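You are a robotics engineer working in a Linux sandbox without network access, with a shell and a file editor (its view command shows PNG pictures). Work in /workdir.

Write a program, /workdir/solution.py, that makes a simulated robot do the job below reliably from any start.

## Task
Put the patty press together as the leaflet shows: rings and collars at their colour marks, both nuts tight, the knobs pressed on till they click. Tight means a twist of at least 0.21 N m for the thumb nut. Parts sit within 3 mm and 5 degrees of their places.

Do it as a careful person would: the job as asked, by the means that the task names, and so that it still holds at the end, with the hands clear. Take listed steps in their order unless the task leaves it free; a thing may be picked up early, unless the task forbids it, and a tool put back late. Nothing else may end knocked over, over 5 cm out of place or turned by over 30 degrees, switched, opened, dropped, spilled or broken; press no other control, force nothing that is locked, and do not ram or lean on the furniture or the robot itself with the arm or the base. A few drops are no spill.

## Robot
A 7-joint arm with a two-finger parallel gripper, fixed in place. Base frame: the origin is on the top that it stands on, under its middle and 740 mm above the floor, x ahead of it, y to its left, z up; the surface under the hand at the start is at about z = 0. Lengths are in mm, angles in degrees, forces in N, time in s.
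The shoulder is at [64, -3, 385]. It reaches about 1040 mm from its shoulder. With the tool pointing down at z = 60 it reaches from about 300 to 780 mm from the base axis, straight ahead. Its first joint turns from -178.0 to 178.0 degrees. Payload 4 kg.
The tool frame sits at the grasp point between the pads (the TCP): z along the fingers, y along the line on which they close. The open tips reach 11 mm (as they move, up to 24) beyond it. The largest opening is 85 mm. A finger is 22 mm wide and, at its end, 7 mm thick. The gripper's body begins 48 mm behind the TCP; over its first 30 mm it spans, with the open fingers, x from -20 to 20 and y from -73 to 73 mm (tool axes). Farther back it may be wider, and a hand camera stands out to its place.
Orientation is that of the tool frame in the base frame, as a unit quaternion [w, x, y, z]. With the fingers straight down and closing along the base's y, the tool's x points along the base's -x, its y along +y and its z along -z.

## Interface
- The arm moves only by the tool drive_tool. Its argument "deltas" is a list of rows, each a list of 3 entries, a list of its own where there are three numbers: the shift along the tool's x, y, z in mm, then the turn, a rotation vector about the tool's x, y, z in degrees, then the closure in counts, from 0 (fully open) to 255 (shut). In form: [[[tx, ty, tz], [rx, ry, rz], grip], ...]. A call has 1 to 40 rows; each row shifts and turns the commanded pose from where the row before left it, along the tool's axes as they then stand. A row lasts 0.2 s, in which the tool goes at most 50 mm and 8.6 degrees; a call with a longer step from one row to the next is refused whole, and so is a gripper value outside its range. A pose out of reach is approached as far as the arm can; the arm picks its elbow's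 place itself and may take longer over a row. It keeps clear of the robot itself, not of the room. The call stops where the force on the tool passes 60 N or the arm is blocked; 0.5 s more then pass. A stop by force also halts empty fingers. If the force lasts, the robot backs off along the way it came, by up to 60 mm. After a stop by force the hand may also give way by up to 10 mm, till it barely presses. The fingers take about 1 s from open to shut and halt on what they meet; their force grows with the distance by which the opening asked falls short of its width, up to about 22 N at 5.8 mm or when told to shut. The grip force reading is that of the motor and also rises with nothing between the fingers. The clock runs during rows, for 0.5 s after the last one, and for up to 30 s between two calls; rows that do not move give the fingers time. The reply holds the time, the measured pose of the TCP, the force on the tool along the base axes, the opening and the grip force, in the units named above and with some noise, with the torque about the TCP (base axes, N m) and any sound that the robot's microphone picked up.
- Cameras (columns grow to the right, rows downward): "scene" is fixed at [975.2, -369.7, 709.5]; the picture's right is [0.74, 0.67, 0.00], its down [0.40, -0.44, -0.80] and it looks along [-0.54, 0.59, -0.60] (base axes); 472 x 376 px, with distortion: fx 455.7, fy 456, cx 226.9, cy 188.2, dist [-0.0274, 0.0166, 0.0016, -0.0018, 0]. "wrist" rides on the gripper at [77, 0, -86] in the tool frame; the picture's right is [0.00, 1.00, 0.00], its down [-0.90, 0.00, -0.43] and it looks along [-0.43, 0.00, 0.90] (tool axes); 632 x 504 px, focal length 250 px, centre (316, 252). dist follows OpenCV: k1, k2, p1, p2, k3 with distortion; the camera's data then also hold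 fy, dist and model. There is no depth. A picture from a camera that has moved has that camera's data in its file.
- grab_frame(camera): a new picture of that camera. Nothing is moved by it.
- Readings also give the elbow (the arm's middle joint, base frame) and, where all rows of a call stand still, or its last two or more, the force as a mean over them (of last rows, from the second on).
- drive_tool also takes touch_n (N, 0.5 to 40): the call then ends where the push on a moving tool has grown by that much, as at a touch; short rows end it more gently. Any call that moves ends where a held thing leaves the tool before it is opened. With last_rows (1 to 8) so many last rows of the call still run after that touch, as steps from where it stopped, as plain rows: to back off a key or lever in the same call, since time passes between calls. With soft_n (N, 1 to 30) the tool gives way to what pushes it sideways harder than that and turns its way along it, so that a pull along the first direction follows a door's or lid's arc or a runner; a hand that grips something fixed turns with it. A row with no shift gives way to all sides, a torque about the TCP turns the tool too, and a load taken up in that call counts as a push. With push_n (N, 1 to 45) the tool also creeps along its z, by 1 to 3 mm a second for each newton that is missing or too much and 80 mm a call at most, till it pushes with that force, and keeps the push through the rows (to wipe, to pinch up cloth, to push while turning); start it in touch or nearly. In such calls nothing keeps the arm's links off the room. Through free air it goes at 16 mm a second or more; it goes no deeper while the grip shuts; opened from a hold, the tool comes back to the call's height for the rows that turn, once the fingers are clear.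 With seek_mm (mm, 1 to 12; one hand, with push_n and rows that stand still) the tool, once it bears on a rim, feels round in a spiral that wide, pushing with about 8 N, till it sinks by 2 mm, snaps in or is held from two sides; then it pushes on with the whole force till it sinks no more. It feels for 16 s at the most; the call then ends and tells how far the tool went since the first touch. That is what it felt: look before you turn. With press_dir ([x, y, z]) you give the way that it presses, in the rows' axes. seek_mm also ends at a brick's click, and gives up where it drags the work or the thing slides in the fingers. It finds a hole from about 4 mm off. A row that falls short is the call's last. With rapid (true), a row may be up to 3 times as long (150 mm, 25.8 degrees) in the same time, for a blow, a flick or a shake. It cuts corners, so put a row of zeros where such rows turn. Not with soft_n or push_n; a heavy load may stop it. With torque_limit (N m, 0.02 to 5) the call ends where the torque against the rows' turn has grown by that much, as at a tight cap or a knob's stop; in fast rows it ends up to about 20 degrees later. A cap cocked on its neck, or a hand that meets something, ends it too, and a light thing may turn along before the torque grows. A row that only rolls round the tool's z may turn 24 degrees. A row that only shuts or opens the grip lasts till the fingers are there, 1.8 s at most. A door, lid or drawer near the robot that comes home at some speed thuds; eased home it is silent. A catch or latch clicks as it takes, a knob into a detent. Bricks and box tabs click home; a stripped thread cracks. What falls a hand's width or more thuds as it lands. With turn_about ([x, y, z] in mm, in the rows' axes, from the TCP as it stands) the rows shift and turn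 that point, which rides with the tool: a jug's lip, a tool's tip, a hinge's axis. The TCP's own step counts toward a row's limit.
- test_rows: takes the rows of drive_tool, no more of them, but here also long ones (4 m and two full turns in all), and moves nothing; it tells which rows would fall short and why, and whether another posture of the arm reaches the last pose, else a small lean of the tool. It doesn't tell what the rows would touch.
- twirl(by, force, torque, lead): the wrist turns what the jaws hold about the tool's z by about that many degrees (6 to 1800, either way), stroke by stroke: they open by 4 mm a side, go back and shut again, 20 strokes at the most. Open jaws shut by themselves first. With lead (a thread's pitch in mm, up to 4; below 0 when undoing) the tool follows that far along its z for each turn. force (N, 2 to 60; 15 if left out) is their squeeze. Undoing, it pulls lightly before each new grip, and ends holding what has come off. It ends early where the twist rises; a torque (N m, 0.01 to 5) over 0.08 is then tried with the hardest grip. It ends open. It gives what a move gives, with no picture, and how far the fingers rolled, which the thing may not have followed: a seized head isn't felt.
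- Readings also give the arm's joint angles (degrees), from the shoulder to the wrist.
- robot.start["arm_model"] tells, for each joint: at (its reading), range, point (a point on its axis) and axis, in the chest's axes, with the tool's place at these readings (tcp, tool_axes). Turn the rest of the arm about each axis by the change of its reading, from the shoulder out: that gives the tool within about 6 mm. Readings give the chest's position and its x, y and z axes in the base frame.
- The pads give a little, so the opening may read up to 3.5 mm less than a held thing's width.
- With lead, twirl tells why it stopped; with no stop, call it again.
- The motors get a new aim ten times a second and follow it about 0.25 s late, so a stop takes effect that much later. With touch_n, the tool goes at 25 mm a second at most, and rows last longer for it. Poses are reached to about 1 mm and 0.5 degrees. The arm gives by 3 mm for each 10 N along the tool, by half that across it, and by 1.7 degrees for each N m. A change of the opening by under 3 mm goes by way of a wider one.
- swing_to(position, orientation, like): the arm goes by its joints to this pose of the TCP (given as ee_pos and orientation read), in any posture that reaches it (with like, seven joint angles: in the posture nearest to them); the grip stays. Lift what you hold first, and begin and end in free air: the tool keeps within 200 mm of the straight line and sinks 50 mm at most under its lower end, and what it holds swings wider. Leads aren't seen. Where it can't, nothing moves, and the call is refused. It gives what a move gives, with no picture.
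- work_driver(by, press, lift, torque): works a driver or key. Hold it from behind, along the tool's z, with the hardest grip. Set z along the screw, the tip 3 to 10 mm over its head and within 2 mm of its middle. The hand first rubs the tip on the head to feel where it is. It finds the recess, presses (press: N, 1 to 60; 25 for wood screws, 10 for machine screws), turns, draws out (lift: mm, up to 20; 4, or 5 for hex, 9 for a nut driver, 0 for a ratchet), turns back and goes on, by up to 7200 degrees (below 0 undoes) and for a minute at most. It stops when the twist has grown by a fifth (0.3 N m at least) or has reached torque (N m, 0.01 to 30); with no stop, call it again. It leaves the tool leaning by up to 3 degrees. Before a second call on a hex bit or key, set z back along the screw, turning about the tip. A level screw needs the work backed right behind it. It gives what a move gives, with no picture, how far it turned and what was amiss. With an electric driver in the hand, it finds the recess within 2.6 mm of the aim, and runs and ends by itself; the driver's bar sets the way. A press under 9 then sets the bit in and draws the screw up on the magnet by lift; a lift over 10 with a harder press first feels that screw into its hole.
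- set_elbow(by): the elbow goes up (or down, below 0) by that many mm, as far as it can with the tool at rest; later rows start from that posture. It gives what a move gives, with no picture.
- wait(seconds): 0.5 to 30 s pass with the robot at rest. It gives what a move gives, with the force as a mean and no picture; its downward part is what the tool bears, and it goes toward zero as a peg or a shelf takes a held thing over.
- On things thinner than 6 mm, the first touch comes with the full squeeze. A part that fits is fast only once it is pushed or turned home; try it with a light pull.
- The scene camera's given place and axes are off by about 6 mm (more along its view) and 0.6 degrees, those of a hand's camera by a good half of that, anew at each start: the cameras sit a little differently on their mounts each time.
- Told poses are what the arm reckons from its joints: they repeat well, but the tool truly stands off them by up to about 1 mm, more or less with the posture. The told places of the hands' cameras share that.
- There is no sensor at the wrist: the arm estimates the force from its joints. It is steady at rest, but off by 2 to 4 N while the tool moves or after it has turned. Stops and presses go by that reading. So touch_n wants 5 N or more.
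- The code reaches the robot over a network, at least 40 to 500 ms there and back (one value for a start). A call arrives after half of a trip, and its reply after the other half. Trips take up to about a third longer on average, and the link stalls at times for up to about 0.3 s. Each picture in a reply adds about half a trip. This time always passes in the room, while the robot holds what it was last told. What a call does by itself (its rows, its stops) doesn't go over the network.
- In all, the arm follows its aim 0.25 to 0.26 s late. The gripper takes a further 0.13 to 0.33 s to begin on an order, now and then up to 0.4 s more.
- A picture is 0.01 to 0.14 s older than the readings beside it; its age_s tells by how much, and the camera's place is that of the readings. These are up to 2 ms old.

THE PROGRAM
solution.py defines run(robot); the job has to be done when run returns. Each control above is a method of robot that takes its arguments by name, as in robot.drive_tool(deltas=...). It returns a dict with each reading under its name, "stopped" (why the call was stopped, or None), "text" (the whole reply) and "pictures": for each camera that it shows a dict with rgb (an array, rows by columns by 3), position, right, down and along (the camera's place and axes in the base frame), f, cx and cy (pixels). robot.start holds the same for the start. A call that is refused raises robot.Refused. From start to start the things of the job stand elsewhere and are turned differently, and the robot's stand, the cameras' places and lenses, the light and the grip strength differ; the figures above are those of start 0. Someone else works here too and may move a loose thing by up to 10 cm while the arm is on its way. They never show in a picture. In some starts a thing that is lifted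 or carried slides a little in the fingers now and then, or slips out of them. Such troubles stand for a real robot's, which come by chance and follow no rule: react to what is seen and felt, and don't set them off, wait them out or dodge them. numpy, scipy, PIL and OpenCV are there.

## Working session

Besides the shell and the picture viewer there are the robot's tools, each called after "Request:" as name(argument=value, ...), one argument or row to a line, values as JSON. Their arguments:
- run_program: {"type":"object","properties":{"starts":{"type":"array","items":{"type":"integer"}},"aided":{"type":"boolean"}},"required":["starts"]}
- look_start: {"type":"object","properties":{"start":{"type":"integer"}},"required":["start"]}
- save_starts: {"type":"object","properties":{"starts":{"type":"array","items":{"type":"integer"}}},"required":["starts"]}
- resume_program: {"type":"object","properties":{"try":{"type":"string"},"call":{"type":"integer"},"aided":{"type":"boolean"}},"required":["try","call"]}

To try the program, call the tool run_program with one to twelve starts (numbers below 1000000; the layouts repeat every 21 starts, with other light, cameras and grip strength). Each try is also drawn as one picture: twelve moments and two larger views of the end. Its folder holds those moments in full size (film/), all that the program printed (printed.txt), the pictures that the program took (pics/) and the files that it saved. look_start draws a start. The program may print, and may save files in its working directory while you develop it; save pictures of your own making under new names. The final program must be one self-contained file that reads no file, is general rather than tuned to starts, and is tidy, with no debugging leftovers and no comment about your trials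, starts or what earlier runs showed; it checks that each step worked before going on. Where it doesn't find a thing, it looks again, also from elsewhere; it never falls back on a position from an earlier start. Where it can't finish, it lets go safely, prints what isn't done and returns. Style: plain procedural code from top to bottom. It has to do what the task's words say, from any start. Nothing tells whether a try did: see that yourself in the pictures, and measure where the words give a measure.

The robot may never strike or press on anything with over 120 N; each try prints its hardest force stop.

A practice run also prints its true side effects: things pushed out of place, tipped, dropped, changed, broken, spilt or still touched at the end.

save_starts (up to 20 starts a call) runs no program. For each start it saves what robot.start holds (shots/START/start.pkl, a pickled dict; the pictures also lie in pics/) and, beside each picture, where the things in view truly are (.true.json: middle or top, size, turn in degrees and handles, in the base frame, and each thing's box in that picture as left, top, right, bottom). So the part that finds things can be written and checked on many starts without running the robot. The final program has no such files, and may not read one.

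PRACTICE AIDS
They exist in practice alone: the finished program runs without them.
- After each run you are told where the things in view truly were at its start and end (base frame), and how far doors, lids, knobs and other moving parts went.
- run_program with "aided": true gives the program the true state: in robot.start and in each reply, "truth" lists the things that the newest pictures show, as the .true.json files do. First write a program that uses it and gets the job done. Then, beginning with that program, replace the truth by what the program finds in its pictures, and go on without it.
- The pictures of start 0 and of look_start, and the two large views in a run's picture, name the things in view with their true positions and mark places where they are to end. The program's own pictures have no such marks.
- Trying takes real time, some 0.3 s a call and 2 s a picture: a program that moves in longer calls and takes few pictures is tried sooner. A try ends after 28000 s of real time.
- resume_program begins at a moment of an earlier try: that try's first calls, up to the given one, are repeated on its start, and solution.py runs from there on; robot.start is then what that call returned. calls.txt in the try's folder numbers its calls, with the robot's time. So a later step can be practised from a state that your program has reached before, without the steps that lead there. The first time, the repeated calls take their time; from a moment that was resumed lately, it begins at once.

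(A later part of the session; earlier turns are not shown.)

Request:
run_program(
  starts=[121,107,137,130,131,132,133,134,135,138,140,148],
  aided=true,
)

```text
start 121: the program ran to its end; ended at 1165 s after 490 calls; force stops 0; side effects: none; picture: runs/022_start121/film.png
truly, at the start (base frame, mm): press base middle [220.0, 374.0, 49.0], turned -2.0 degrees; red mould ring middle [22.0, 320.0, 24.0], turned 0.0 degrees; press plunger middle [-211.0, 446.0, 47.0], turned -42.0 degrees; red stem collar middle [493.0, 220.0, 15.0], turned 0.0 degrees; mould disc middle [142.0, 221.0, 6.0], turned -16.0 degrees; yellow mould ring middle [-84.0, 425.0, 24.0], turned 5.0 degrees; press plunger middle [-249.0, 263.0, 42.0], turned -77.0 degrees; yellow stem collar middle [569.0, 213.0, 15.0], turned 53.0 degrees; mould disc middle [23.0, 433.0, 14.0], turned -145.0 degrees; green mould ring middle [-65.0, 320.0, 24.0], turned 0.0 degrees; press plunger middle [-162.0, 295.0, 50.0], turned -44.0 degrees; green stem collar middle [325.0, 252.0, 7.0], turned 70.0 degrees; spacer sleeve middle [252.0, 160.0, 29.0], turned -74.0 degrees; spacer sleeve middle [414.0, 260.0, 37.0], turned -90.0 degrees; press bridge middle [625.0, 325.0, 25.0], turned 90.0 degrees; plunger knob middle [445.0, 316.0, 21.0], turned 86.0 degrees
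truly, at the end (base frame, mm): press base middle [220.0, 374.0, 49.0], turned -2.0 degrees; red mould ring middle [153.0, 377.0, 30.0], turned -87.0 degrees; press plunger middle [288.0, 372.0, 67.0], turned -33.0 degrees; red stem collar middle [152.0, 378.0, 89.0], turned -1.0 degrees; yellow mould ring middle [221.0, 374.0, 30.0], turned -37.0 degrees; press plunger middle [221.0, 374.0, 67.0], turned 177.0 degrees; yellow stem collar middle [220.0, 374.0, 89.0], turned 113.0 degrees; green mould ring middle [289.0, 372.0, 30.0], turned -52.0 degrees; press plunger middle [153.0, 378.0, 67.0], turned -164.0 degrees; green stem collar middle [288.0, 372.0, 89.0], turned 94.0 degrees; spacer sleeve middle [341.0, 371.0, 43.0], turned -98.0 degrees; spacer sleeve middle [100.0, 379.0, 43.0], turned -38.0 degrees; press bridge middle [221.0, 374.0, 77.0], turned 178.0 degrees; plunger knob middle [153.0, 378.0, 111.0], turned 93.0 degrees; plunger knob middle [288.0, 372.0, 111.0], turned 16.0 degrees; plunger knob middle [221.0, 374.0, 111.0], turned -133.0 degrees
The press is put together.
20 fitted; cpu 141 rss 350 | search10@38; slid disc [ 0.1 -0.1  2.5]@48; pickfail plunger@168; search0@173; pickfail plunger@199; search2@208; slid plunger [-1.   0.1  6.1]@220; slid plunger [0.5 0.1 1.2]@222; slid bridge [-0.   0.1  4. ]@273; slid nut [2.2 0.1 8.1]@348; slid collar [-0.1  0.1 -2. ]@412

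start 107: the program ran to its end; ended at 1192 s after 566 calls; force stops 0; side effects: none; picture: runs/022_start107/film.png
truly, at the start (base frame, mm): press base middle [488.0, 14.0, 49.0], turned -45.0 degrees; mould disc middle [138.0, 383.0, 6.0], turned -67.0 degrees; red mould ring middle [341.0, 16.0, 16.0], turned 29.0 degrees; press plunger middle [220.0, 377.0, 47.0], turned 96.0 degrees; red stem collar middle [591.0, -266.0, 15.0], turned -18.0 degrees; mould disc middle [352.0, 299.0, 14.0], turned -45.0 degrees; yellow mould ring middle [189.0, 263.0, 24.0], turned -45.0 degrees; press plunger middle [297.0, 119.0, 50.0], turned -112.0 degrees; yellow stem collar middle [584.0, -326.0, 15.0], turned -111.0 degrees; mould disc middle [350.0, -129.0, 6.0], turned -51.0 degrees; green mould ring middle [351.0, 191.0, 24.0], turned -126.0 degrees; press plunger middle [260.0, 290.0, 50.0], turned -122.0 degrees; green stem collar middle [465.0, -184.0, 7.0], turned -156.0 degrees; spacer sleeve middle [466.0, -262.0, 29.0], turned -28.0 degrees; spacer sleeve middle [651.0, -28.0, 29.0], turned 33.0 degrees; press bridge middle [743.0, -283.0, 25.0], turned 45.0 degrees
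truly, at the end (base frame, mm): press base middle [488.0, 14.0, 49.0], turned -45.0 degrees; red mould ring middle [439.0, 63.0, 30.0], turned 104.0 degrees; press plunger middle [537.0, -33.0, 67.0], turned -23.0 degrees; red stem collar middle [440.0, 63.0, 89.0], turned 70.0 degrees; yellow mould ring middle [488.0, 14.0, 30.0], turned -81.0 degrees; press plunger middle [440.0, 63.0, 67.0], turned -115.0 degrees; yellow stem collar middle [488.0, 14.0, 89.0], turned -82.0 degrees; green mould ring middle [538.0, -34.0, 30.0], turned -176.0 degrees; press plunger middle [489.0, 15.0, 67.0], turned 136.0 degrees; green stem collar middle [537.0, -34.0, 89.0], turned -84.0 degrees; spacer sleeve middle [403.0, 99.0, 43.0], turned -43.0 degrees; spacer sleeve middle [573.0, -71.0, 43.0], turned 78.0 degrees; press bridge middle [488.0, 14.0, 77.0], turned 135.0 degrees; plunger knob middle [440.0, 63.0, 111.0], turned -22.0 degrees; plunger knob middle [537.0, -33.0, 111.0], turned -45.0 degrees; plunger knob middle [489.0, 15.0, 111.0], turned -89.0 degrees
The press is put together.
20 fitted; cpu 225 rss 337 | search8@52; pickfail collar@348; search0@353; nomove@353; search0@358; pickfail collar@363; search0@369; pickfail collar@371; pickfail collar@377; search0@382; nomove@382; setdown True@395; search0@400; nomove@400; setdown True@413; search0@418; nomove@418; setdown True@432; search0@437; nomove@437; search0@442; nomove@442; search0@447; pickfail collar@449; pickfail collar@454; search0@459; pickfail collar@478

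start 137: the program ran to its end; ended at 1080 s after 474 calls; force stops 0; side effects: none; picture: runs/022_start137/film.png
truly, at the start (base frame, mm): press base middle [339.0, 369.0, 49.0], turned -5.0 degrees; mould disc middle [196.0, 87.0, 6.0], turned -4.0 degrees; red mould ring middle [139.0, 274.0, 24.0], turned -166.0 degrees; press plunger middle [-119.0, 389.0, 46.0], turned -171.0 degrees; red stem collar middle [586.0, 161.0, 11.0], turned 175.0 degrees; mould disc middle [235.0, 217.0, 6.0], turned -36.0 degrees; yellow mould ring middle [-58.0, 257.0, 24.0], turned 179.0 degrees; press plunger middle [-177.0, 294.0, 42.0], turned 158.0 degrees; yellow stem collar middle [662.0, 186.0, 15.0], turned -113.0 degrees; mould disc middle [399.0, 136.0, 6.0], turned 103.0 degrees; green mould ring middle [30.0, 320.0, 24.0], turned 110.0 degrees; press plunger middle [338.0, 212.0, 42.0], turned -88.0 degrees; green stem collar middle [543.0, 186.0, 15.0], turned 90.0 degrees; spacer sleeve middle [391.0, 224.0, 29.0], turned -95.0 degrees; spacer sleeve middle [533.0, 531.0, 29.0], turned 3.0 degrees; press bridge middle [725.0, 325.0, 25.0], turned 90.0 degrees
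truly, at the end (base frame, mm): press base middle [339.0, 369.0, 49.0], turned -5.0 degrees; red mould ring middle [271.0, 375.0, 30.0], turned 156.0 degrees; press plunger middle [407.0, 364.0, 67.0], turned 86.0 degrees; red stem collar middle [272.0, 375.0, 89.0], turned -131.0 degrees; yellow mould ring middle [339.0, 370.0, 30.0], turned 119.0 degrees; press plunger middle [340.0, 370.0, 67.0], turned 108.0 degrees; yellow stem collar middle [340.0, 370.0, 89.0], turned -39.0 degrees; green mould ring middle [407.0, 364.0, 30.0], turned 61.0 degrees; press plunger middle [271.0, 376.0, 67.0], turned -48.0 degrees; green stem collar middle [407.0, 365.0, 89.0], turned 84.0 degrees; spacer sleeve middle [219.0, 379.0, 43.0], turned -37.0 degrees; spacer sleeve middle [458.0, 359.0, 43.0], turned 0.0 degrees; press bridge middle [340.0, 369.0, 77.0], turned 175.0 degrees; plunger knob middle [271.0, 376.0, 111.0], turned 20.0 degrees; plunger knob middle [407.0, 364.0, 111.0], turned 13.0 degrees; plunger knob middle [340.0, 370.0, 111.0], turned -22.0 degrees
The press is put together.
20 fitted; cpu 124 rss 367 | search16@51; slid bridge [ 0.1  0.  -1.1]@255; setdown True@363; search0@368

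start 130: the program ran to its end; ended at 1058 s after 477 calls; force stops 0; side effects: none; picture: runs/022_start130/film.png
truly, at the start (base frame, mm): press base middle [331.0, 250.0, 49.0], turned 91.0 degrees; mould disc middle [-25.0, 410.0, 14.0], turned 86.0 degrees; red mould ring middle [108.0, 295.0, 24.0], turned 30.0 degrees; press plunger middle [-221.0, 389.0, 42.0], turned 25.0 degrees; red stem collar middle [520.0, 122.0, 11.0], turned -111.0 degrees; mould disc middle [208.0, 371.0, 6.0], turned -28.0 degrees; yellow mould ring middle [-155.0, 268.0, 23.0], turned -10.0 degrees; press plunger middle [269.0, 61.0, 42.0], turned -30.0 degrees; yellow stem collar middle [580.0, 144.0, 15.0], turned -75.0 degrees; mould disc middle [-32.0, 237.0, 14.0], turned -5.0 degrees; green mould ring middle [-35.0, 317.0, 24.0], turned 105.0 degrees; press plunger middle [89.0, 403.0, 50.0], turned -17.0 degrees; green stem collar middle [421.0, 208.0, 7.0], turned 127.0 degrees; spacer sleeve middle [597.0, -17.0, 29.0], turned 89.0 degrees; spacer sleeve middle [430.0, 98.0, 29.0], turned 153.0 degrees; press bridge middle [675.0, 275.0, 25.0], turned 90.0 degrees
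truly, at the end (base frame, mm): press base middle [331.0, 250.0, 49.0], turned 91.0 degrees; red mould ring middle [382.0, 146.0, 30.0], turned 8.0 degrees; press plunger middle [330.0, 318.0, 67.0], turned 48.0 degrees; red stem collar middle [332.0, 183.0, 89.0], turned -26.0 degrees; mould disc middle [332.0, 181.0, 20.0], turned -36.0 degrees; yellow mould ring middle [331.0, 250.0, 30.0], turned -96.0 degrees; press plunger middle [331.0, 250.0, 67.0], turned 19.0 degrees; yellow stem collar middle [331.0, 250.0, 89.0], turned -20.0 degrees; green mould ring middle [330.0, 319.0, 30.0], turned 52.0 degrees; press plunger middle [381.0, 146.0, 56.0], turned -65.0 degrees; green stem collar middle [329.0, 319.0, 89.0], turned -151.0 degrees; spacer sleeve middle [329.0, 369.0, 43.0], turned -128.0 degrees; spacer sleeve middle [333.0, 130.0, 43.0], turned 173.0 degrees; press bridge middle [331.0, 250.0, 77.0], turned 91.0 degrees; plunger knob middle [477.0, 228.0, 21.0], turned 92.0 degrees; plunger knob middle [332.0, 183.0, 108.0], turned -35.0 degrees
Not done: a knob has not clicked. Still to be fitted: knob, knob
18 fitted; cpu 107 rss 332 | search8@35; pickfail plunger@146; search0@151; insertfail@196; notfitted plunger@198; search0@202; slid plunger [ 0.5 -0.3 -4.3]@214; setdown False@214; setdown False@214; slid plunger [-2.4 -0.1 -6.4]@216; setdown True@221; search0@226; nosnap@450

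start 131: the program ran to its end; ended at 844 s after 476 calls; force stops 0; side effects: none; picture: runs/022_start131/film.png
truly, at the start (base frame, mm): press base middle [335.0, 355.0, 49.0], turned 0.0 degrees; mould disc middle [50.0, 290.0, 14.0], turned 90.0 degrees; red mould ring middle [135.0, 353.0, 24.0], turned -27.0 degrees; press plunger middle [-68.0, 393.0, 50.0], turned -118.0 degrees; red stem collar middle [593.0, 244.0, 15.0], turned -129.0 degrees; mould disc middle [219.0, 249.0, 6.0], turned -26.0 degrees; yellow mould ring middle [-193.0, 299.0, 16.0], turned 153.0 degrees; press plunger middle [58.0, 464.0, 50.0], turned -157.0 degrees; yellow stem collar middle [633.0, 182.0, 15.0], turned -129.0 degrees; mould disc middle [209.0, 129.0, 6.0], turned -91.0 degrees; green mould ring middle [28.0, 378.0, 24.0], turned 119.0 degrees; press plunger middle [369.0, 147.0, 42.0], turned 178.0 degrees; green stem collar middle [553.0, 236.0, 15.0], turned 88.0 degrees; spacer sleeve middle [327.0, 198.0, 29.0], turned -80.0 degrees; spacer sleeve middle [423.0, 213.0, 29.0], turned -124.0 degrees; press bridge middle [725.0, 325.0, 25.0], turned 90.0 degrees
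truly, at the end (base frame, mm): press base middle [335.0, 355.0, 49.0], turned 0.0 degrees; red mould ring middle [266.0, 355.0, 30.0], turned -51.0 degrees; press plunger middle [403.0, 355.0, 67.0], turned -174.0 degrees; red stem collar middle [266.0, 356.0, 89.0], turned -59.0 degrees; yellow mould ring middle [335.0, 355.0, 30.0], turned 136.0 degrees; press plunger middle [335.0, 355.0, 67.0], turned 176.0 degrees; yellow stem collar middle [335.0, 355.0, 89.0], turned -129.0 degrees; green mould ring middle [404.0, 356.0, 30.0], turned 72.0 degrees; press plunger middle [267.0, 355.0, 67.0], turned -120.0 degrees; green stem collar middle [403.0, 356.0, 89.0], turned 106.0 degrees; spacer sleeve middle [215.0, 356.0, 43.0], turned -29.0 degrees; spacer sleeve middle [455.0, 355.0, 43.0], turned -97.0 degrees; press bridge middle [336.0, 354.0, 77.0], turned 180.0 degrees; plunger knob middle [267.0, 355.0, 111.0], turned 155.0 degrees; plunger knob middle [335.0, 355.0, 111.0], turned -9.0 degrees; plunger knob middle [403.0, 355.0, 111.0], turned 86.0 degrees
The press is put together.
20 fitted; cpu 83 rss 305 | search4@26; pickfail disc@47; search0@52; insertfail@78; setdown True@83; search0@88; setdown True@320; search2@329

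start 132: the program ran to its end; ended at 824 s after 460 calls; force stops 0; side effects: none; picture: runs/022_start132/film.png
truly, at the start (base frame, mm): press base middle [258.0, 281.0, 49.0], turned -92.0 degrees; red mould ring middle [87.0, 296.0, 24.0], turned -115.0 degrees; press plunger middle [-78.0, 417.0, 50.0], turned -131.0 degrees; red stem collar middle [566.0, 251.0, 15.0], turned -178.0 degrees; mould disc middle [94.0, 387.0, 14.0], turned 45.0 degrees; yellow mould ring middle [-102.0, 304.0, 24.0], turned 0.0 degrees; press plunger middle [12.0, 388.0, 50.0], turned 21.0 degrees; yellow stem collar middle [604.0, 236.0, 15.0], turned -69.0 degrees; green mould ring middle [-8.0, 309.0, 24.0], turned 107.0 degrees; press plunger middle [-196.0, 435.0, 42.0], turned 71.0 degrees; green stem collar middle [491.0, 231.0, 15.0], turned 40.0 degrees; spacer sleeve middle [538.0, 407.0, 37.0], turned -151.0 degrees; spacer sleeve middle [420.0, 244.0, 29.0], turned -170.0 degrees; press bridge middle [675.0, 325.0, 25.0], turned 90.0 degrees; plunger knob middle [485.0, 290.0, 21.0], turned 0.0 degrees; plunger knob middle [546.0, 290.0, 21.0], turned 0.0 degrees
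truly, at the end (base frame, mm): press base middle [258.0, 281.0, 49.0], turned -91.0 degrees; red mould ring middle [260.0, 350.0, 30.0], turned -138.0 degrees; press plunger middle [258.0, 281.0, 67.0], turned -176.0 degrees; red stem collar middle [260.0, 350.0, 89.0], turned -163.0 degrees; yellow mould ring middle [259.0, 282.0, 30.0], turned -55.0 degrees; press plunger middle [260.0, 349.0, 67.0], turned -80.0 degrees; yellow stem collar middle [258.0, 281.0, 89.0], turned -88.0 degrees; green mould ring middle [256.0, 214.0, 30.0], turned 57.0 degrees; press plunger middle [256.0, 213.0, 67.0], turned -49.0 degrees; green stem collar middle [256.0, 213.0, 89.0], turned 88.0 degrees; spacer sleeve middle [256.0, 161.0, 43.0], turned 64.0 degrees; spacer sleeve middle [261.0, 402.0, 43.0], turned -170.0 degrees; press bridge middle [259.0, 280.0, 77.0], turned 88.0 degrees; plunger knob middle [260.0, 349.0, 111.0], turned 25.0 degrees; plunger knob middle [258.0, 281.0, 111.0], turned -19.0 degrees; plunger knob middle [256.0, 213.0, 111.0], turned -20.0 degrees
The press is put together.
20 fitted; cpu 94 rss 339 | search8@35; slid plunger [-0.   0.2  4.9]@173; slid plunger [ 0.1 -0.1  1.2]@192; pickfail collar@375; search0@380

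start 133: the program ran to its end; ended at 979 s after 437 calls; force stops 0; side effects: none; picture: runs/022_start133/film.png
truly, at the start (base frame, mm): press base middle [351.0, 262.0, 49.0], turned 84.0 degrees; mould disc middle [-219.0, 450.0, 6.0], turned -39.0 degrees; red mould ring middle [100.0, 294.0, 24.0], turned 171.0 degrees; press plunger middle [-49.0, 444.0, 50.0], turned -43.0 degrees; red stem collar middle [552.0, 167.0, 7.0], turned 134.0 degrees; mould disc middle [185.0, 235.0, 6.0], turned -136.0 degrees; yellow mould ring middle [-165.0, 330.0, 21.0], turned 106.0 degrees; press plunger middle [73.0, 388.0, 50.0], turned -31.0 degrees; yellow stem collar middle [632.0, 195.0, 15.0], turned -16.0 degrees; mould disc middle [169.0, 386.0, 6.0], turned -103.0 degrees; green mould ring middle [-30.0, 329.0, 24.0], turned 179.0 degrees; press plunger middle [185.0, 95.0, 42.0], turned 171.0 degrees; green stem collar middle [485.0, 220.0, 15.0], turned 0.0 degrees; spacer sleeve middle [567.0, 570.0, 29.0], turned 19.0 degrees; spacer sleeve middle [763.0, 374.0, 29.0], turned 41.0 degrees; press bridge middle [675.0, 325.0, 25.0], turned 90.0 degrees
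truly, at the end (base frame, mm): press base middle [351.0, 262.0, 49.0], turned 84.0 degrees; red mould ring middle [343.0, 195.0, 30.0], turned 132.0 degrees; press plunger middle [351.0, 263.0, 67.0], turned -92.0 degrees; red stem collar middle [344.0, 195.0, 89.0], turned 165.0 degrees; yellow mould ring middle [352.0, 263.0, 30.0], turned 10.0 degrees; press plunger middle [344.0, 195.0, 67.0], turned -119.0 degrees; yellow stem collar middle [351.0, 263.0, 89.0], turned -22.0 degrees; green mould ring middle [358.0, 330.0, 30.0], turned 72.0 degrees; press plunger middle [358.0, 330.0, 67.0], turned -132.0 degrees; green stem collar middle [358.0, 330.0, 89.0], turned 11.0 degrees; spacer sleeve middle [339.0, 143.0, 43.0], turned -166.0 degrees; spacer sleeve middle [363.0, 382.0, 43.0], turned -49.0 degrees; press bridge middle [352.0, 262.0, 77.0], turned 84.0 degrees; plunger knob middle [358.0, 330.0, 111.0], turned 21.0 degrees; plunger knob middle [344.0, 195.0, 111.0], turned 3.0 degrees; plunger knob middle [351.0, 263.0, 111.0], turned -74.0 degrees
The press is put together.
20 fitted; cpu 112 rss 334 | search10@39

start 134: the program ran to its end; ended at 889 s after 450 calls; force stops 0; side effects: none; picture: runs/022_start134/film.png
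truly, at the start (base frame, mm): press base middle [341.0, 367.0, 49.0], turned 7.0 degrees; red mould ring middle [90.0, 305.0, 24.0], turned -178.0 degrees; press plunger middle [-87.0, 451.0, 50.0], turned 8.0 degrees; red stem collar middle [555.0, 242.0, 15.0], turned -98.0 degrees; mould disc middle [310.0, 91.0, 6.0], turned 63.0 degrees; yellow mould ring middle [-63.0, 339.0, 24.0], turned -162.0 degrees; press plunger middle [37.0, 450.0, 50.0], turned 146.0 degrees; yellow stem collar middle [630.0, 225.0, 15.0], turned 15.0 degrees; mould disc middle [294.0, 223.0, 6.0], turned 134.0 degrees; green mould ring middle [12.0, 317.0, 24.0], turned -4.0 degrees; press plunger middle [118.0, 408.0, 50.0], turned -80.0 degrees; green stem collar middle [477.0, 263.0, 7.0], turned -21.0 degrees; spacer sleeve middle [419.0, 126.0, 29.0], turned 19.0 degrees; spacer sleeve middle [464.0, 171.0, 29.0], turned 100.0 degrees; press bridge middle [725.0, 325.0, 25.0], turned 90.0 degrees; plunger knob middle [535.0, 290.0, 21.0], turned 0.0 degrees
truly, at the end (base frame, mm): press base middle [341.0, 367.0, 49.0], turned 7.0 degrees; red mould ring middle [274.0, 358.0, 30.0], turned 91.0 degrees; press plunger middle [409.0, 376.0, 67.0], turned -71.0 degrees; red stem collar middle [274.0, 359.0, 89.0], turned -36.0 degrees; yellow mould ring middle [341.0, 367.0, 30.0], turned 59.0 degrees; press plunger middle [342.0, 368.0, 67.0], turned 98.0 degrees; yellow stem collar middle [341.0, 367.0, 89.0], turned 5.0 degrees; green mould ring middle [408.0, 375.0, 30.0], turned -60.0 degrees; press plunger middle [275.0, 359.0, 67.0], turned -138.0 degrees; green stem collar middle [408.0, 376.0, 89.0], turned 3.0 degrees; spacer sleeve middle [460.0, 381.0, 43.0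], turned -44.0 degrees; spacer sleeve middle [222.0, 352.0, 43.0], turned 179.0 degrees; press bridge middle [341.0, 367.0, 77.0], turned -173.0 degrees; plunger knob middle [275.0, 359.0, 111.0], turned 10.0 degrees; plunger knob middle [342.0, 368.0, 111.0], turned -3.0 degrees; plunger knob middle [409.0, 376.0, 111.0], turned -94.0 degrees
The press is put together.
20 fitted; cpu 77 rss 319 | search4@26; pickfail plunger@132; search0@136; slid plunger [-1.5  0.3  1.5]@182; setdown True@299; search0@304

start 135: the program ran to its end; ended at 963 s after 497 calls; force stops 0; side effects: none; picture: runs/022_start135/film.png
truly, at the start (base frame, mm): press base middle [496.0, 18.0, 49.0], turned -40.0 degrees; red mould ring middle [332.0, 158.0, 24.0], turned 40.0 degrees; press plunger middle [153.0, 362.0, 42.0], turned -27.0 degrees; red stem collar middle [563.0, -262.0, 15.0], turned 52.0 degrees; mould disc middle [330.0, -82.0, 6.0], turned 178.0 degrees; yellow mould ring middle [260.0, 253.0, 24.0], turned -158.0 degrees; press plunger middle [287.0, -7.0, 42.0], turned -131.0 degrees; yellow stem collar middle [604.0, -283.0, 15.0], turned -60.0 degrees; mould disc middle [449.0, -133.0, 6.0], turned 179.0 degrees; green mould ring middle [339.0, 307.0, 24.0], turned -147.0 degrees; press plunger middle [409.0, 233.0, 50.0], turned -56.0 degrees; green stem collar middle [499.0, -174.0, 7.0], turned -75.0 degrees; spacer sleeve middle [768.0, -361.0, 10.0], turned 40.0 degrees; spacer sleeve middle [711.0, -216.0, 37.0], turned -57.0 degrees; press bridge middle [742.0, -283.0, 25.0], turned 45.0 degrees; plunger knob middle [583.0, -173.0, 21.0], turned -45.0 degrees
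truly, at the end (base frame, mm): press base middle [496.0, 18.0, 49.0], turned -40.0 degrees; red mould ring middle [444.0, 61.0, 30.0], turned 33.0 degrees; press plunger middle [549.0, -26.0, 67.0], turned -120.0 degrees; red stem collar middle [445.0, 61.0, 89.0], turned 66.0 degrees; yellow mould ring middle [497.0, 18.0, 30.0], turned 177.0 degrees; press plunger middle [498.0, 18.0, 67.0], turned -157.0 degrees; yellow stem collar middle [498.0, 19.0, 89.0], turned -54.0 degrees; green mould ring middle [549.0, -26.0, 30.0], turned -121.0 degrees; press plunger middle [445.0, 61.0, 67.0], turned -63.0 degrees; green stem collar middle [549.0, -26.0, 89.0], turned -69.0 degrees; spacer sleeve middle [589.0, -59.0, 43.0], turned -55.0 degrees; spacer sleeve middle [405.0, 95.0, 43.0], turned -4.0 degrees; press bridge middle [497.0, 18.0, 77.0], turned 140.0 degrees; plunger knob middle [498.0, 18.0, 111.0], turned -6.0 degrees; plunger knob middle [445.0, 61.0, 111.0], turned -13.0 degrees; plunger knob middle [549.0, -26.0, 111.0], turned -57.0 degrees
The press is put together.
20 fitted; cpu 95 rss 321 | search8@34; pickfail disc@75; search0@82; pickfail plunger@160; search0@166; setdown True@249; search0@254; slid bridge [-1.1 -0.   4. ]@282; slid nut [0.4 0.  3. ]@344; slid knob [ 0.5 -0.1  3.1]@456

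start 138: the program ran to its end; ended at 1077 s after 509 calls; force stops 0; side effects: none; picture: runs/022_start138/film.png
truly, at the start (base frame, mm): press base middle [105.0, 320.0, 49.0], turned 139.0 degrees; red mould ring middle [-70.0, 439.0, 16.0], turned 12.0 degrees; red stem collar middle [282.0, 525.0, 11.0], turned -164.0 degrees; mould disc middle [-107.0, 295.0, 14.0], turned 163.0 degrees; yellow mould ring middle [-329.0, 211.0, 24.0], turned 87.0 degrees; press plunger middle [-321.0, 327.0, 50.0], turned -171.0 degrees; yellow stem collar middle [286.0, 617.0, 15.0], turned 29.0 degrees; mould disc middle [-1.0, 279.0, 6.0], turned 139.0 degrees; green mould ring middle [-184.0, 249.0, 24.0], turned -25.0 degrees; press plunger middle [-33.0, 524.0, 42.0], turned 61.0 degrees; green stem collar middle [232.0, 479.0, 11.0], turned 140.0 degrees; spacer sleeve middle [47.0, 539.0, 29.0], turned 53.0 degrees; spacer sleeve middle [367.0, 534.0, 29.0], turned 80.0 degrees; press bridge middle [283.0, 742.0, 25.0], turned 135.0 degrees; plunger knob middle [180.0, 536.0, 21.0], turned -25.0 degrees; plunger knob middle [217.0, 626.0, 21.0], turned 45.0 degrees
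truly, at the end (base frame, mm): press base middle [105.0, 320.0, 49.0], turned 139.0 degrees; red mould ring middle [155.0, 276.0, 30.0], turned 46.0 degrees; press plunger middle [53.0, 364.0, 67.0], turned 66.0 degrees; red stem collar middle [155.0, 276.0, 89.0], turned 154.0 degrees; yellow mould ring middle [104.0, 320.0, 30.0], turned 49.0 degrees; press plunger middle [104.0, 321.0, 67.0], turned 166.0 degrees; yellow stem collar middle [104.0, 321.0, 89.0], turned 24.0 degrees; green mould ring middle [53.0, 365.0, 30.0], turned -173.0 degrees; press plunger middle [156.0, 276.0, 67.0], turned 55.0 degrees; green stem collar middle [53.0, 364.0, 89.0], turned 158.0 degrees; spacer sleeve middle [194.0, 241.0, 43.0], turned 109.0 degrees; spacer sleeve middle [14.0, 400.0, 43.0], turned 56.0 degrees; press bridge middle [105.0, 320.0, 77.0], turned -41.0 degrees; plunger knob middle [156.0, 276.0, 111.0], turned -74.0 degrees; plunger knob middle [104.0, 321.0, 111.0], turned 130.0 degrees; plunger knob middle [53.0, 364.0, 111.0], turned 71.0 degrees
The press is put together.
20 fitted; cpu 157 rss 417 | search8@35; pickfail plunger@166; search0@171; slid plunger [ 0.4 -0.1 -1.6]@182; pickfail plunger@192; search0@196; setdown True@210; search0@215; slid bridge [ 0.6 -0.   1.3]@281

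start 140: the program ran to its end; ended at 905 s after 453 calls; force stops 0; side effects: none; picture: runs/022_start140/film.png
truly, at the start (base frame, mm): press base middle [339.0, 384.0, 49.0], turned 5.0 degrees; red mould ring middle [126.0, 323.0, 24.0], turned -2.0 degrees; press plunger middle [-180.0, 288.0, 42.0], turned -2.0 degrees; red stem collar middle [575.0, 162.0, 11.0], turned -2.0 degrees; mould disc middle [-60.0, 368.0, 14.0], turned 21.0 degrees; yellow mould ring middle [-31.0, 447.0, 24.0], turned -12.0 degrees; press plunger middle [42.0, 426.0, 50.0], turned -2.0 degrees; yellow stem collar middle [658.0, 195.0, 15.0], turned 169.0 degrees; mould disc middle [230.0, 238.0, 6.0], turned 147.0 degrees; green mould ring middle [39.0, 326.0, 24.0], turned -2.0 degrees; press plunger middle [145.0, 426.0, 50.0], turned 140.0 degrees; green stem collar middle [535.0, 220.0, 15.0], turned 0.0 degrees; spacer sleeve middle [447.0, 177.0, 29.0], turned -121.0 degrees; spacer sleeve middle [460.0, 225.0, 29.0], turned 146.0 degrees; press bridge middle [725.0, 325.0, 25.0], turned 90.0 degrees; plunger knob middle [513.0, 279.0, 21.0], turned 45.0 degrees
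truly, at the end (base frame, mm): press base middle [339.0, 384.0, 49.0], turned 5.0 degrees; red mould ring middle [271.0, 379.0, 30.0], turned -16.0 degrees; press plunger middle [408.0, 392.0, 67.0], turned -141.0 degrees; red stem collar middle [271.0, 379.0, 89.0], turned 64.0 degrees; yellow mould ring middle [339.0, 384.0, 30.0], turned -95.0 degrees; press plunger middle [339.0, 384.0, 67.0], turned -59.0 degrees; yellow stem collar middle [339.0, 384.0, 89.0], turned -124.0 degrees; green mould ring middle [407.0, 391.0, 30.0], turned -51.0 degrees; press plunger middle [271.0, 380.0, 67.0], turned 107.0 degrees; green stem collar middle [407.0, 391.0, 89.0], turned -121.0 degrees; spacer sleeve middle [219.0, 374.0, 43.0], turned 135.0 degrees; spacer sleeve middle [459.0, 395.0, 43.0], turned 141.0 degrees; press bridge middle [339.0, 385.0, 77.0], turned -175.0 degrees; plunger knob middle [339.0, 384.0, 111.0], turned 50.0 degrees; plunger knob middle [271.0, 380.0, 111.0], turned 41.0 degrees; plunger knob middle [408.0, 392.0, 111.0], turned -26.0 degrees
The press is put together.
20 fitted; cpu 82 rss 335 | search8@34; setdown True@344; search0@349

start 148: the program ran to its end; ended at 862 s after 440 calls; force stops 0; side effects: none; picture: runs/022_start148/film.png
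truly, at the start (base frame, mm): press base middle [335.0, 355.0, 49.0], turned 0.0 degrees; mould disc middle [-161.0, 301.0, 6.0], turned 118.0 degrees; red mould ring middle [149.0, 288.0, 24.0], turned 113.0 degrees; press plunger middle [-170.0, 434.0, 42.0], turned 140.0 degrees; red stem collar middle [607.0, 170.0, 11.0], turned 138.0 degrees; mould disc middle [279.0, 211.0, 6.0], turned -16.0 degrees; yellow mould ring middle [-56.0, 292.0, 24.0], turned 115.0 degrees; press plunger middle [-74.0, 410.0, 50.0], turned -77.0 degrees; yellow stem collar middle [652.0, 242.0, 15.0], turned 15.0 degrees; mould disc middle [266.0, 120.0, 6.0], turned -57.0 degrees; green mould ring middle [39.0, 354.0, 24.0], turned -178.0 degrees; press plunger middle [58.0, 437.0, 50.0], turned 45.0 degrees; green stem collar middle [462.0, 190.0, 7.0], turned -174.0 degrees; spacer sleeve middle [350.0, 166.0, 29.0], turned -75.0 degrees; spacer sleeve middle [415.0, 243.0, 29.0], turned 136.0 degrees; press bridge middle [730.0, 331.0, 25.0], turned 93.0 degrees
truly, at the end (base frame, mm): press base middle [335.0, 355.0, 49.0], turned 0.0 degrees; red mould ring middle [268.0, 355.0, 30.0], turned 82.0 degrees; press plunger middle [404.0, 355.0, 67.0], turned 48.0 degrees; red stem collar middle [268.0, 355.0, 89.0], turned -64.0 degrees; yellow mould ring middle [335.0, 356.0, 30.0], turned 39.0 degrees; press plunger middle [335.0, 355.0, 67.0], turned -136.0 degrees; yellow stem collar middle [335.0, 355.0, 89.0], turned -2.0 degrees; green mould ring middle [404.0, 355.0, 30.0], turned 146.0 degrees; press plunger middle [268.0, 355.0, 67.0], turned 15.0 degrees; green stem collar middle [404.0, 355.0, 89.0], turned -157.0 degrees; spacer sleeve middle [215.0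, 355.0, 43.0], turned -75.0 degrees; spacer sleeve middle [456.0, 355.0, 43.0], turned 164.0 degrees; press bridge middle [336.0, 355.0, 77.0], turned 180.0 degrees; plunger knob middle [268.0, 355.0, 111.0], turned -154.0 degrees; plunger knob middle [404.0, 355.0, 111.0], turned 20.0 degrees; plunger knob middle [335.0, 355.0, 111.0], turned -15.0 degrees
The press is put together.
20 fitted; cpu 71 rss 327 | search6@30; pickfail plunger@139; search0@144
```

```bash
cd /workdir && ls && wc -l src/*.py && cat /tmp/t8.txt | tail -50
```

```text
__pycache__
dev
lg.sh
mk.sh
pics
runs
shots
solution.py
src
start0
  351 src/1_head.py
  237 src/2_vision.py
  124 src/3_room.py
  134 src/4_moving.py
  110 src/5_finding.py
  348 src/6_parts.py
  128 src/7_planning.py
  400 src/8_handling.py
   43 src/9_run.py
 1875 total
0 [16] 16 37s [] min 0.58 
1 [14] 14 33s [] min 0.57 knob 0.77 e2.5 | knob 0.78 e2.5 | brid 0.75 e2.6 | nut 0.64 e2.6 | coll 0.73 t29 e3.0(t30) | coll 0.78 e2.3 | disc 0.73 e2.3 | plun 0.63 e2.7
2 [16] 26 88s [] min 0.53 plun 0.57 t20 e1.4(t21) | brid 0.60 e2.7
3 [20] 20 244s [] min 0.56 plun 0.59 e2.1 | coll 0.65 t29 e1.0(t31) | nut 0.59 t38 [576. 481.  12.]
4 [16] 26 130s [] min 0.55 coll 0.69 t31 e0.8(t30) | ring 0.74 t15 e0.2(t16)
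5 [14] 14 42s [] min 0.58 nut 0.62 t38 [496. 423.  11.]
6 [12] 16 35s [] min 0.58 plun 0.58 e2.0
7 [20] 20 75s [] min 0.60 ring 0.79 t9 e0.8(t10)
8 [12] 26 39s [] min 0.59 nut 0.62 t43 [503. 474.  11.]
9 [16] 16 55s [] min 0.53 brid 0.65 e2.0 | slee 0.67 t90 e2.1(t90)
10 [16] 16 41s [] min 0.58 
11 [16] 18 55s [] min 0.52 coll 0.54 t90 e1.6(t90) | plun 0.63 t16 e1.1(t17)
12 [16] 16 53s [] min 0.52 coll 0.68 t30 e0.5(t30) | coll 0.64 t29 e0.6(t30)
13 [12] 16 40s [] min 0.49 
14 [16] 24 42s [] min 0.59 coll 0.68 t92 e0.6(t90)
15 [24] 26 70s [] min 0.56 
16 [16] 26 40s [] min 0.62 nut 0.73 t9 [447. 480.   9.] | plun 0.63 t19 e1.3(t20)
17 [16] 16 37s [] min 0.58 ring 0.76 t10 e1.1(t11) | plun 0.62 t12 e0.9(t13)
18 [16] 16 36s [] min 0.57 knob 0.65 t67 e0.9(t67) | slee 0.69 t65 e0.7(t65)
19 [18] 18 61s [] min 0.59 coll 0.61 t90 e0.7(t90) | coll 0.73 t32 e0.9(t33) | slee 0.59 t87 e2.7(t90)
20 [16] 16 42s [] min 0.54 slee 0.71 e2.1 | ring 0.65 e2.2
```

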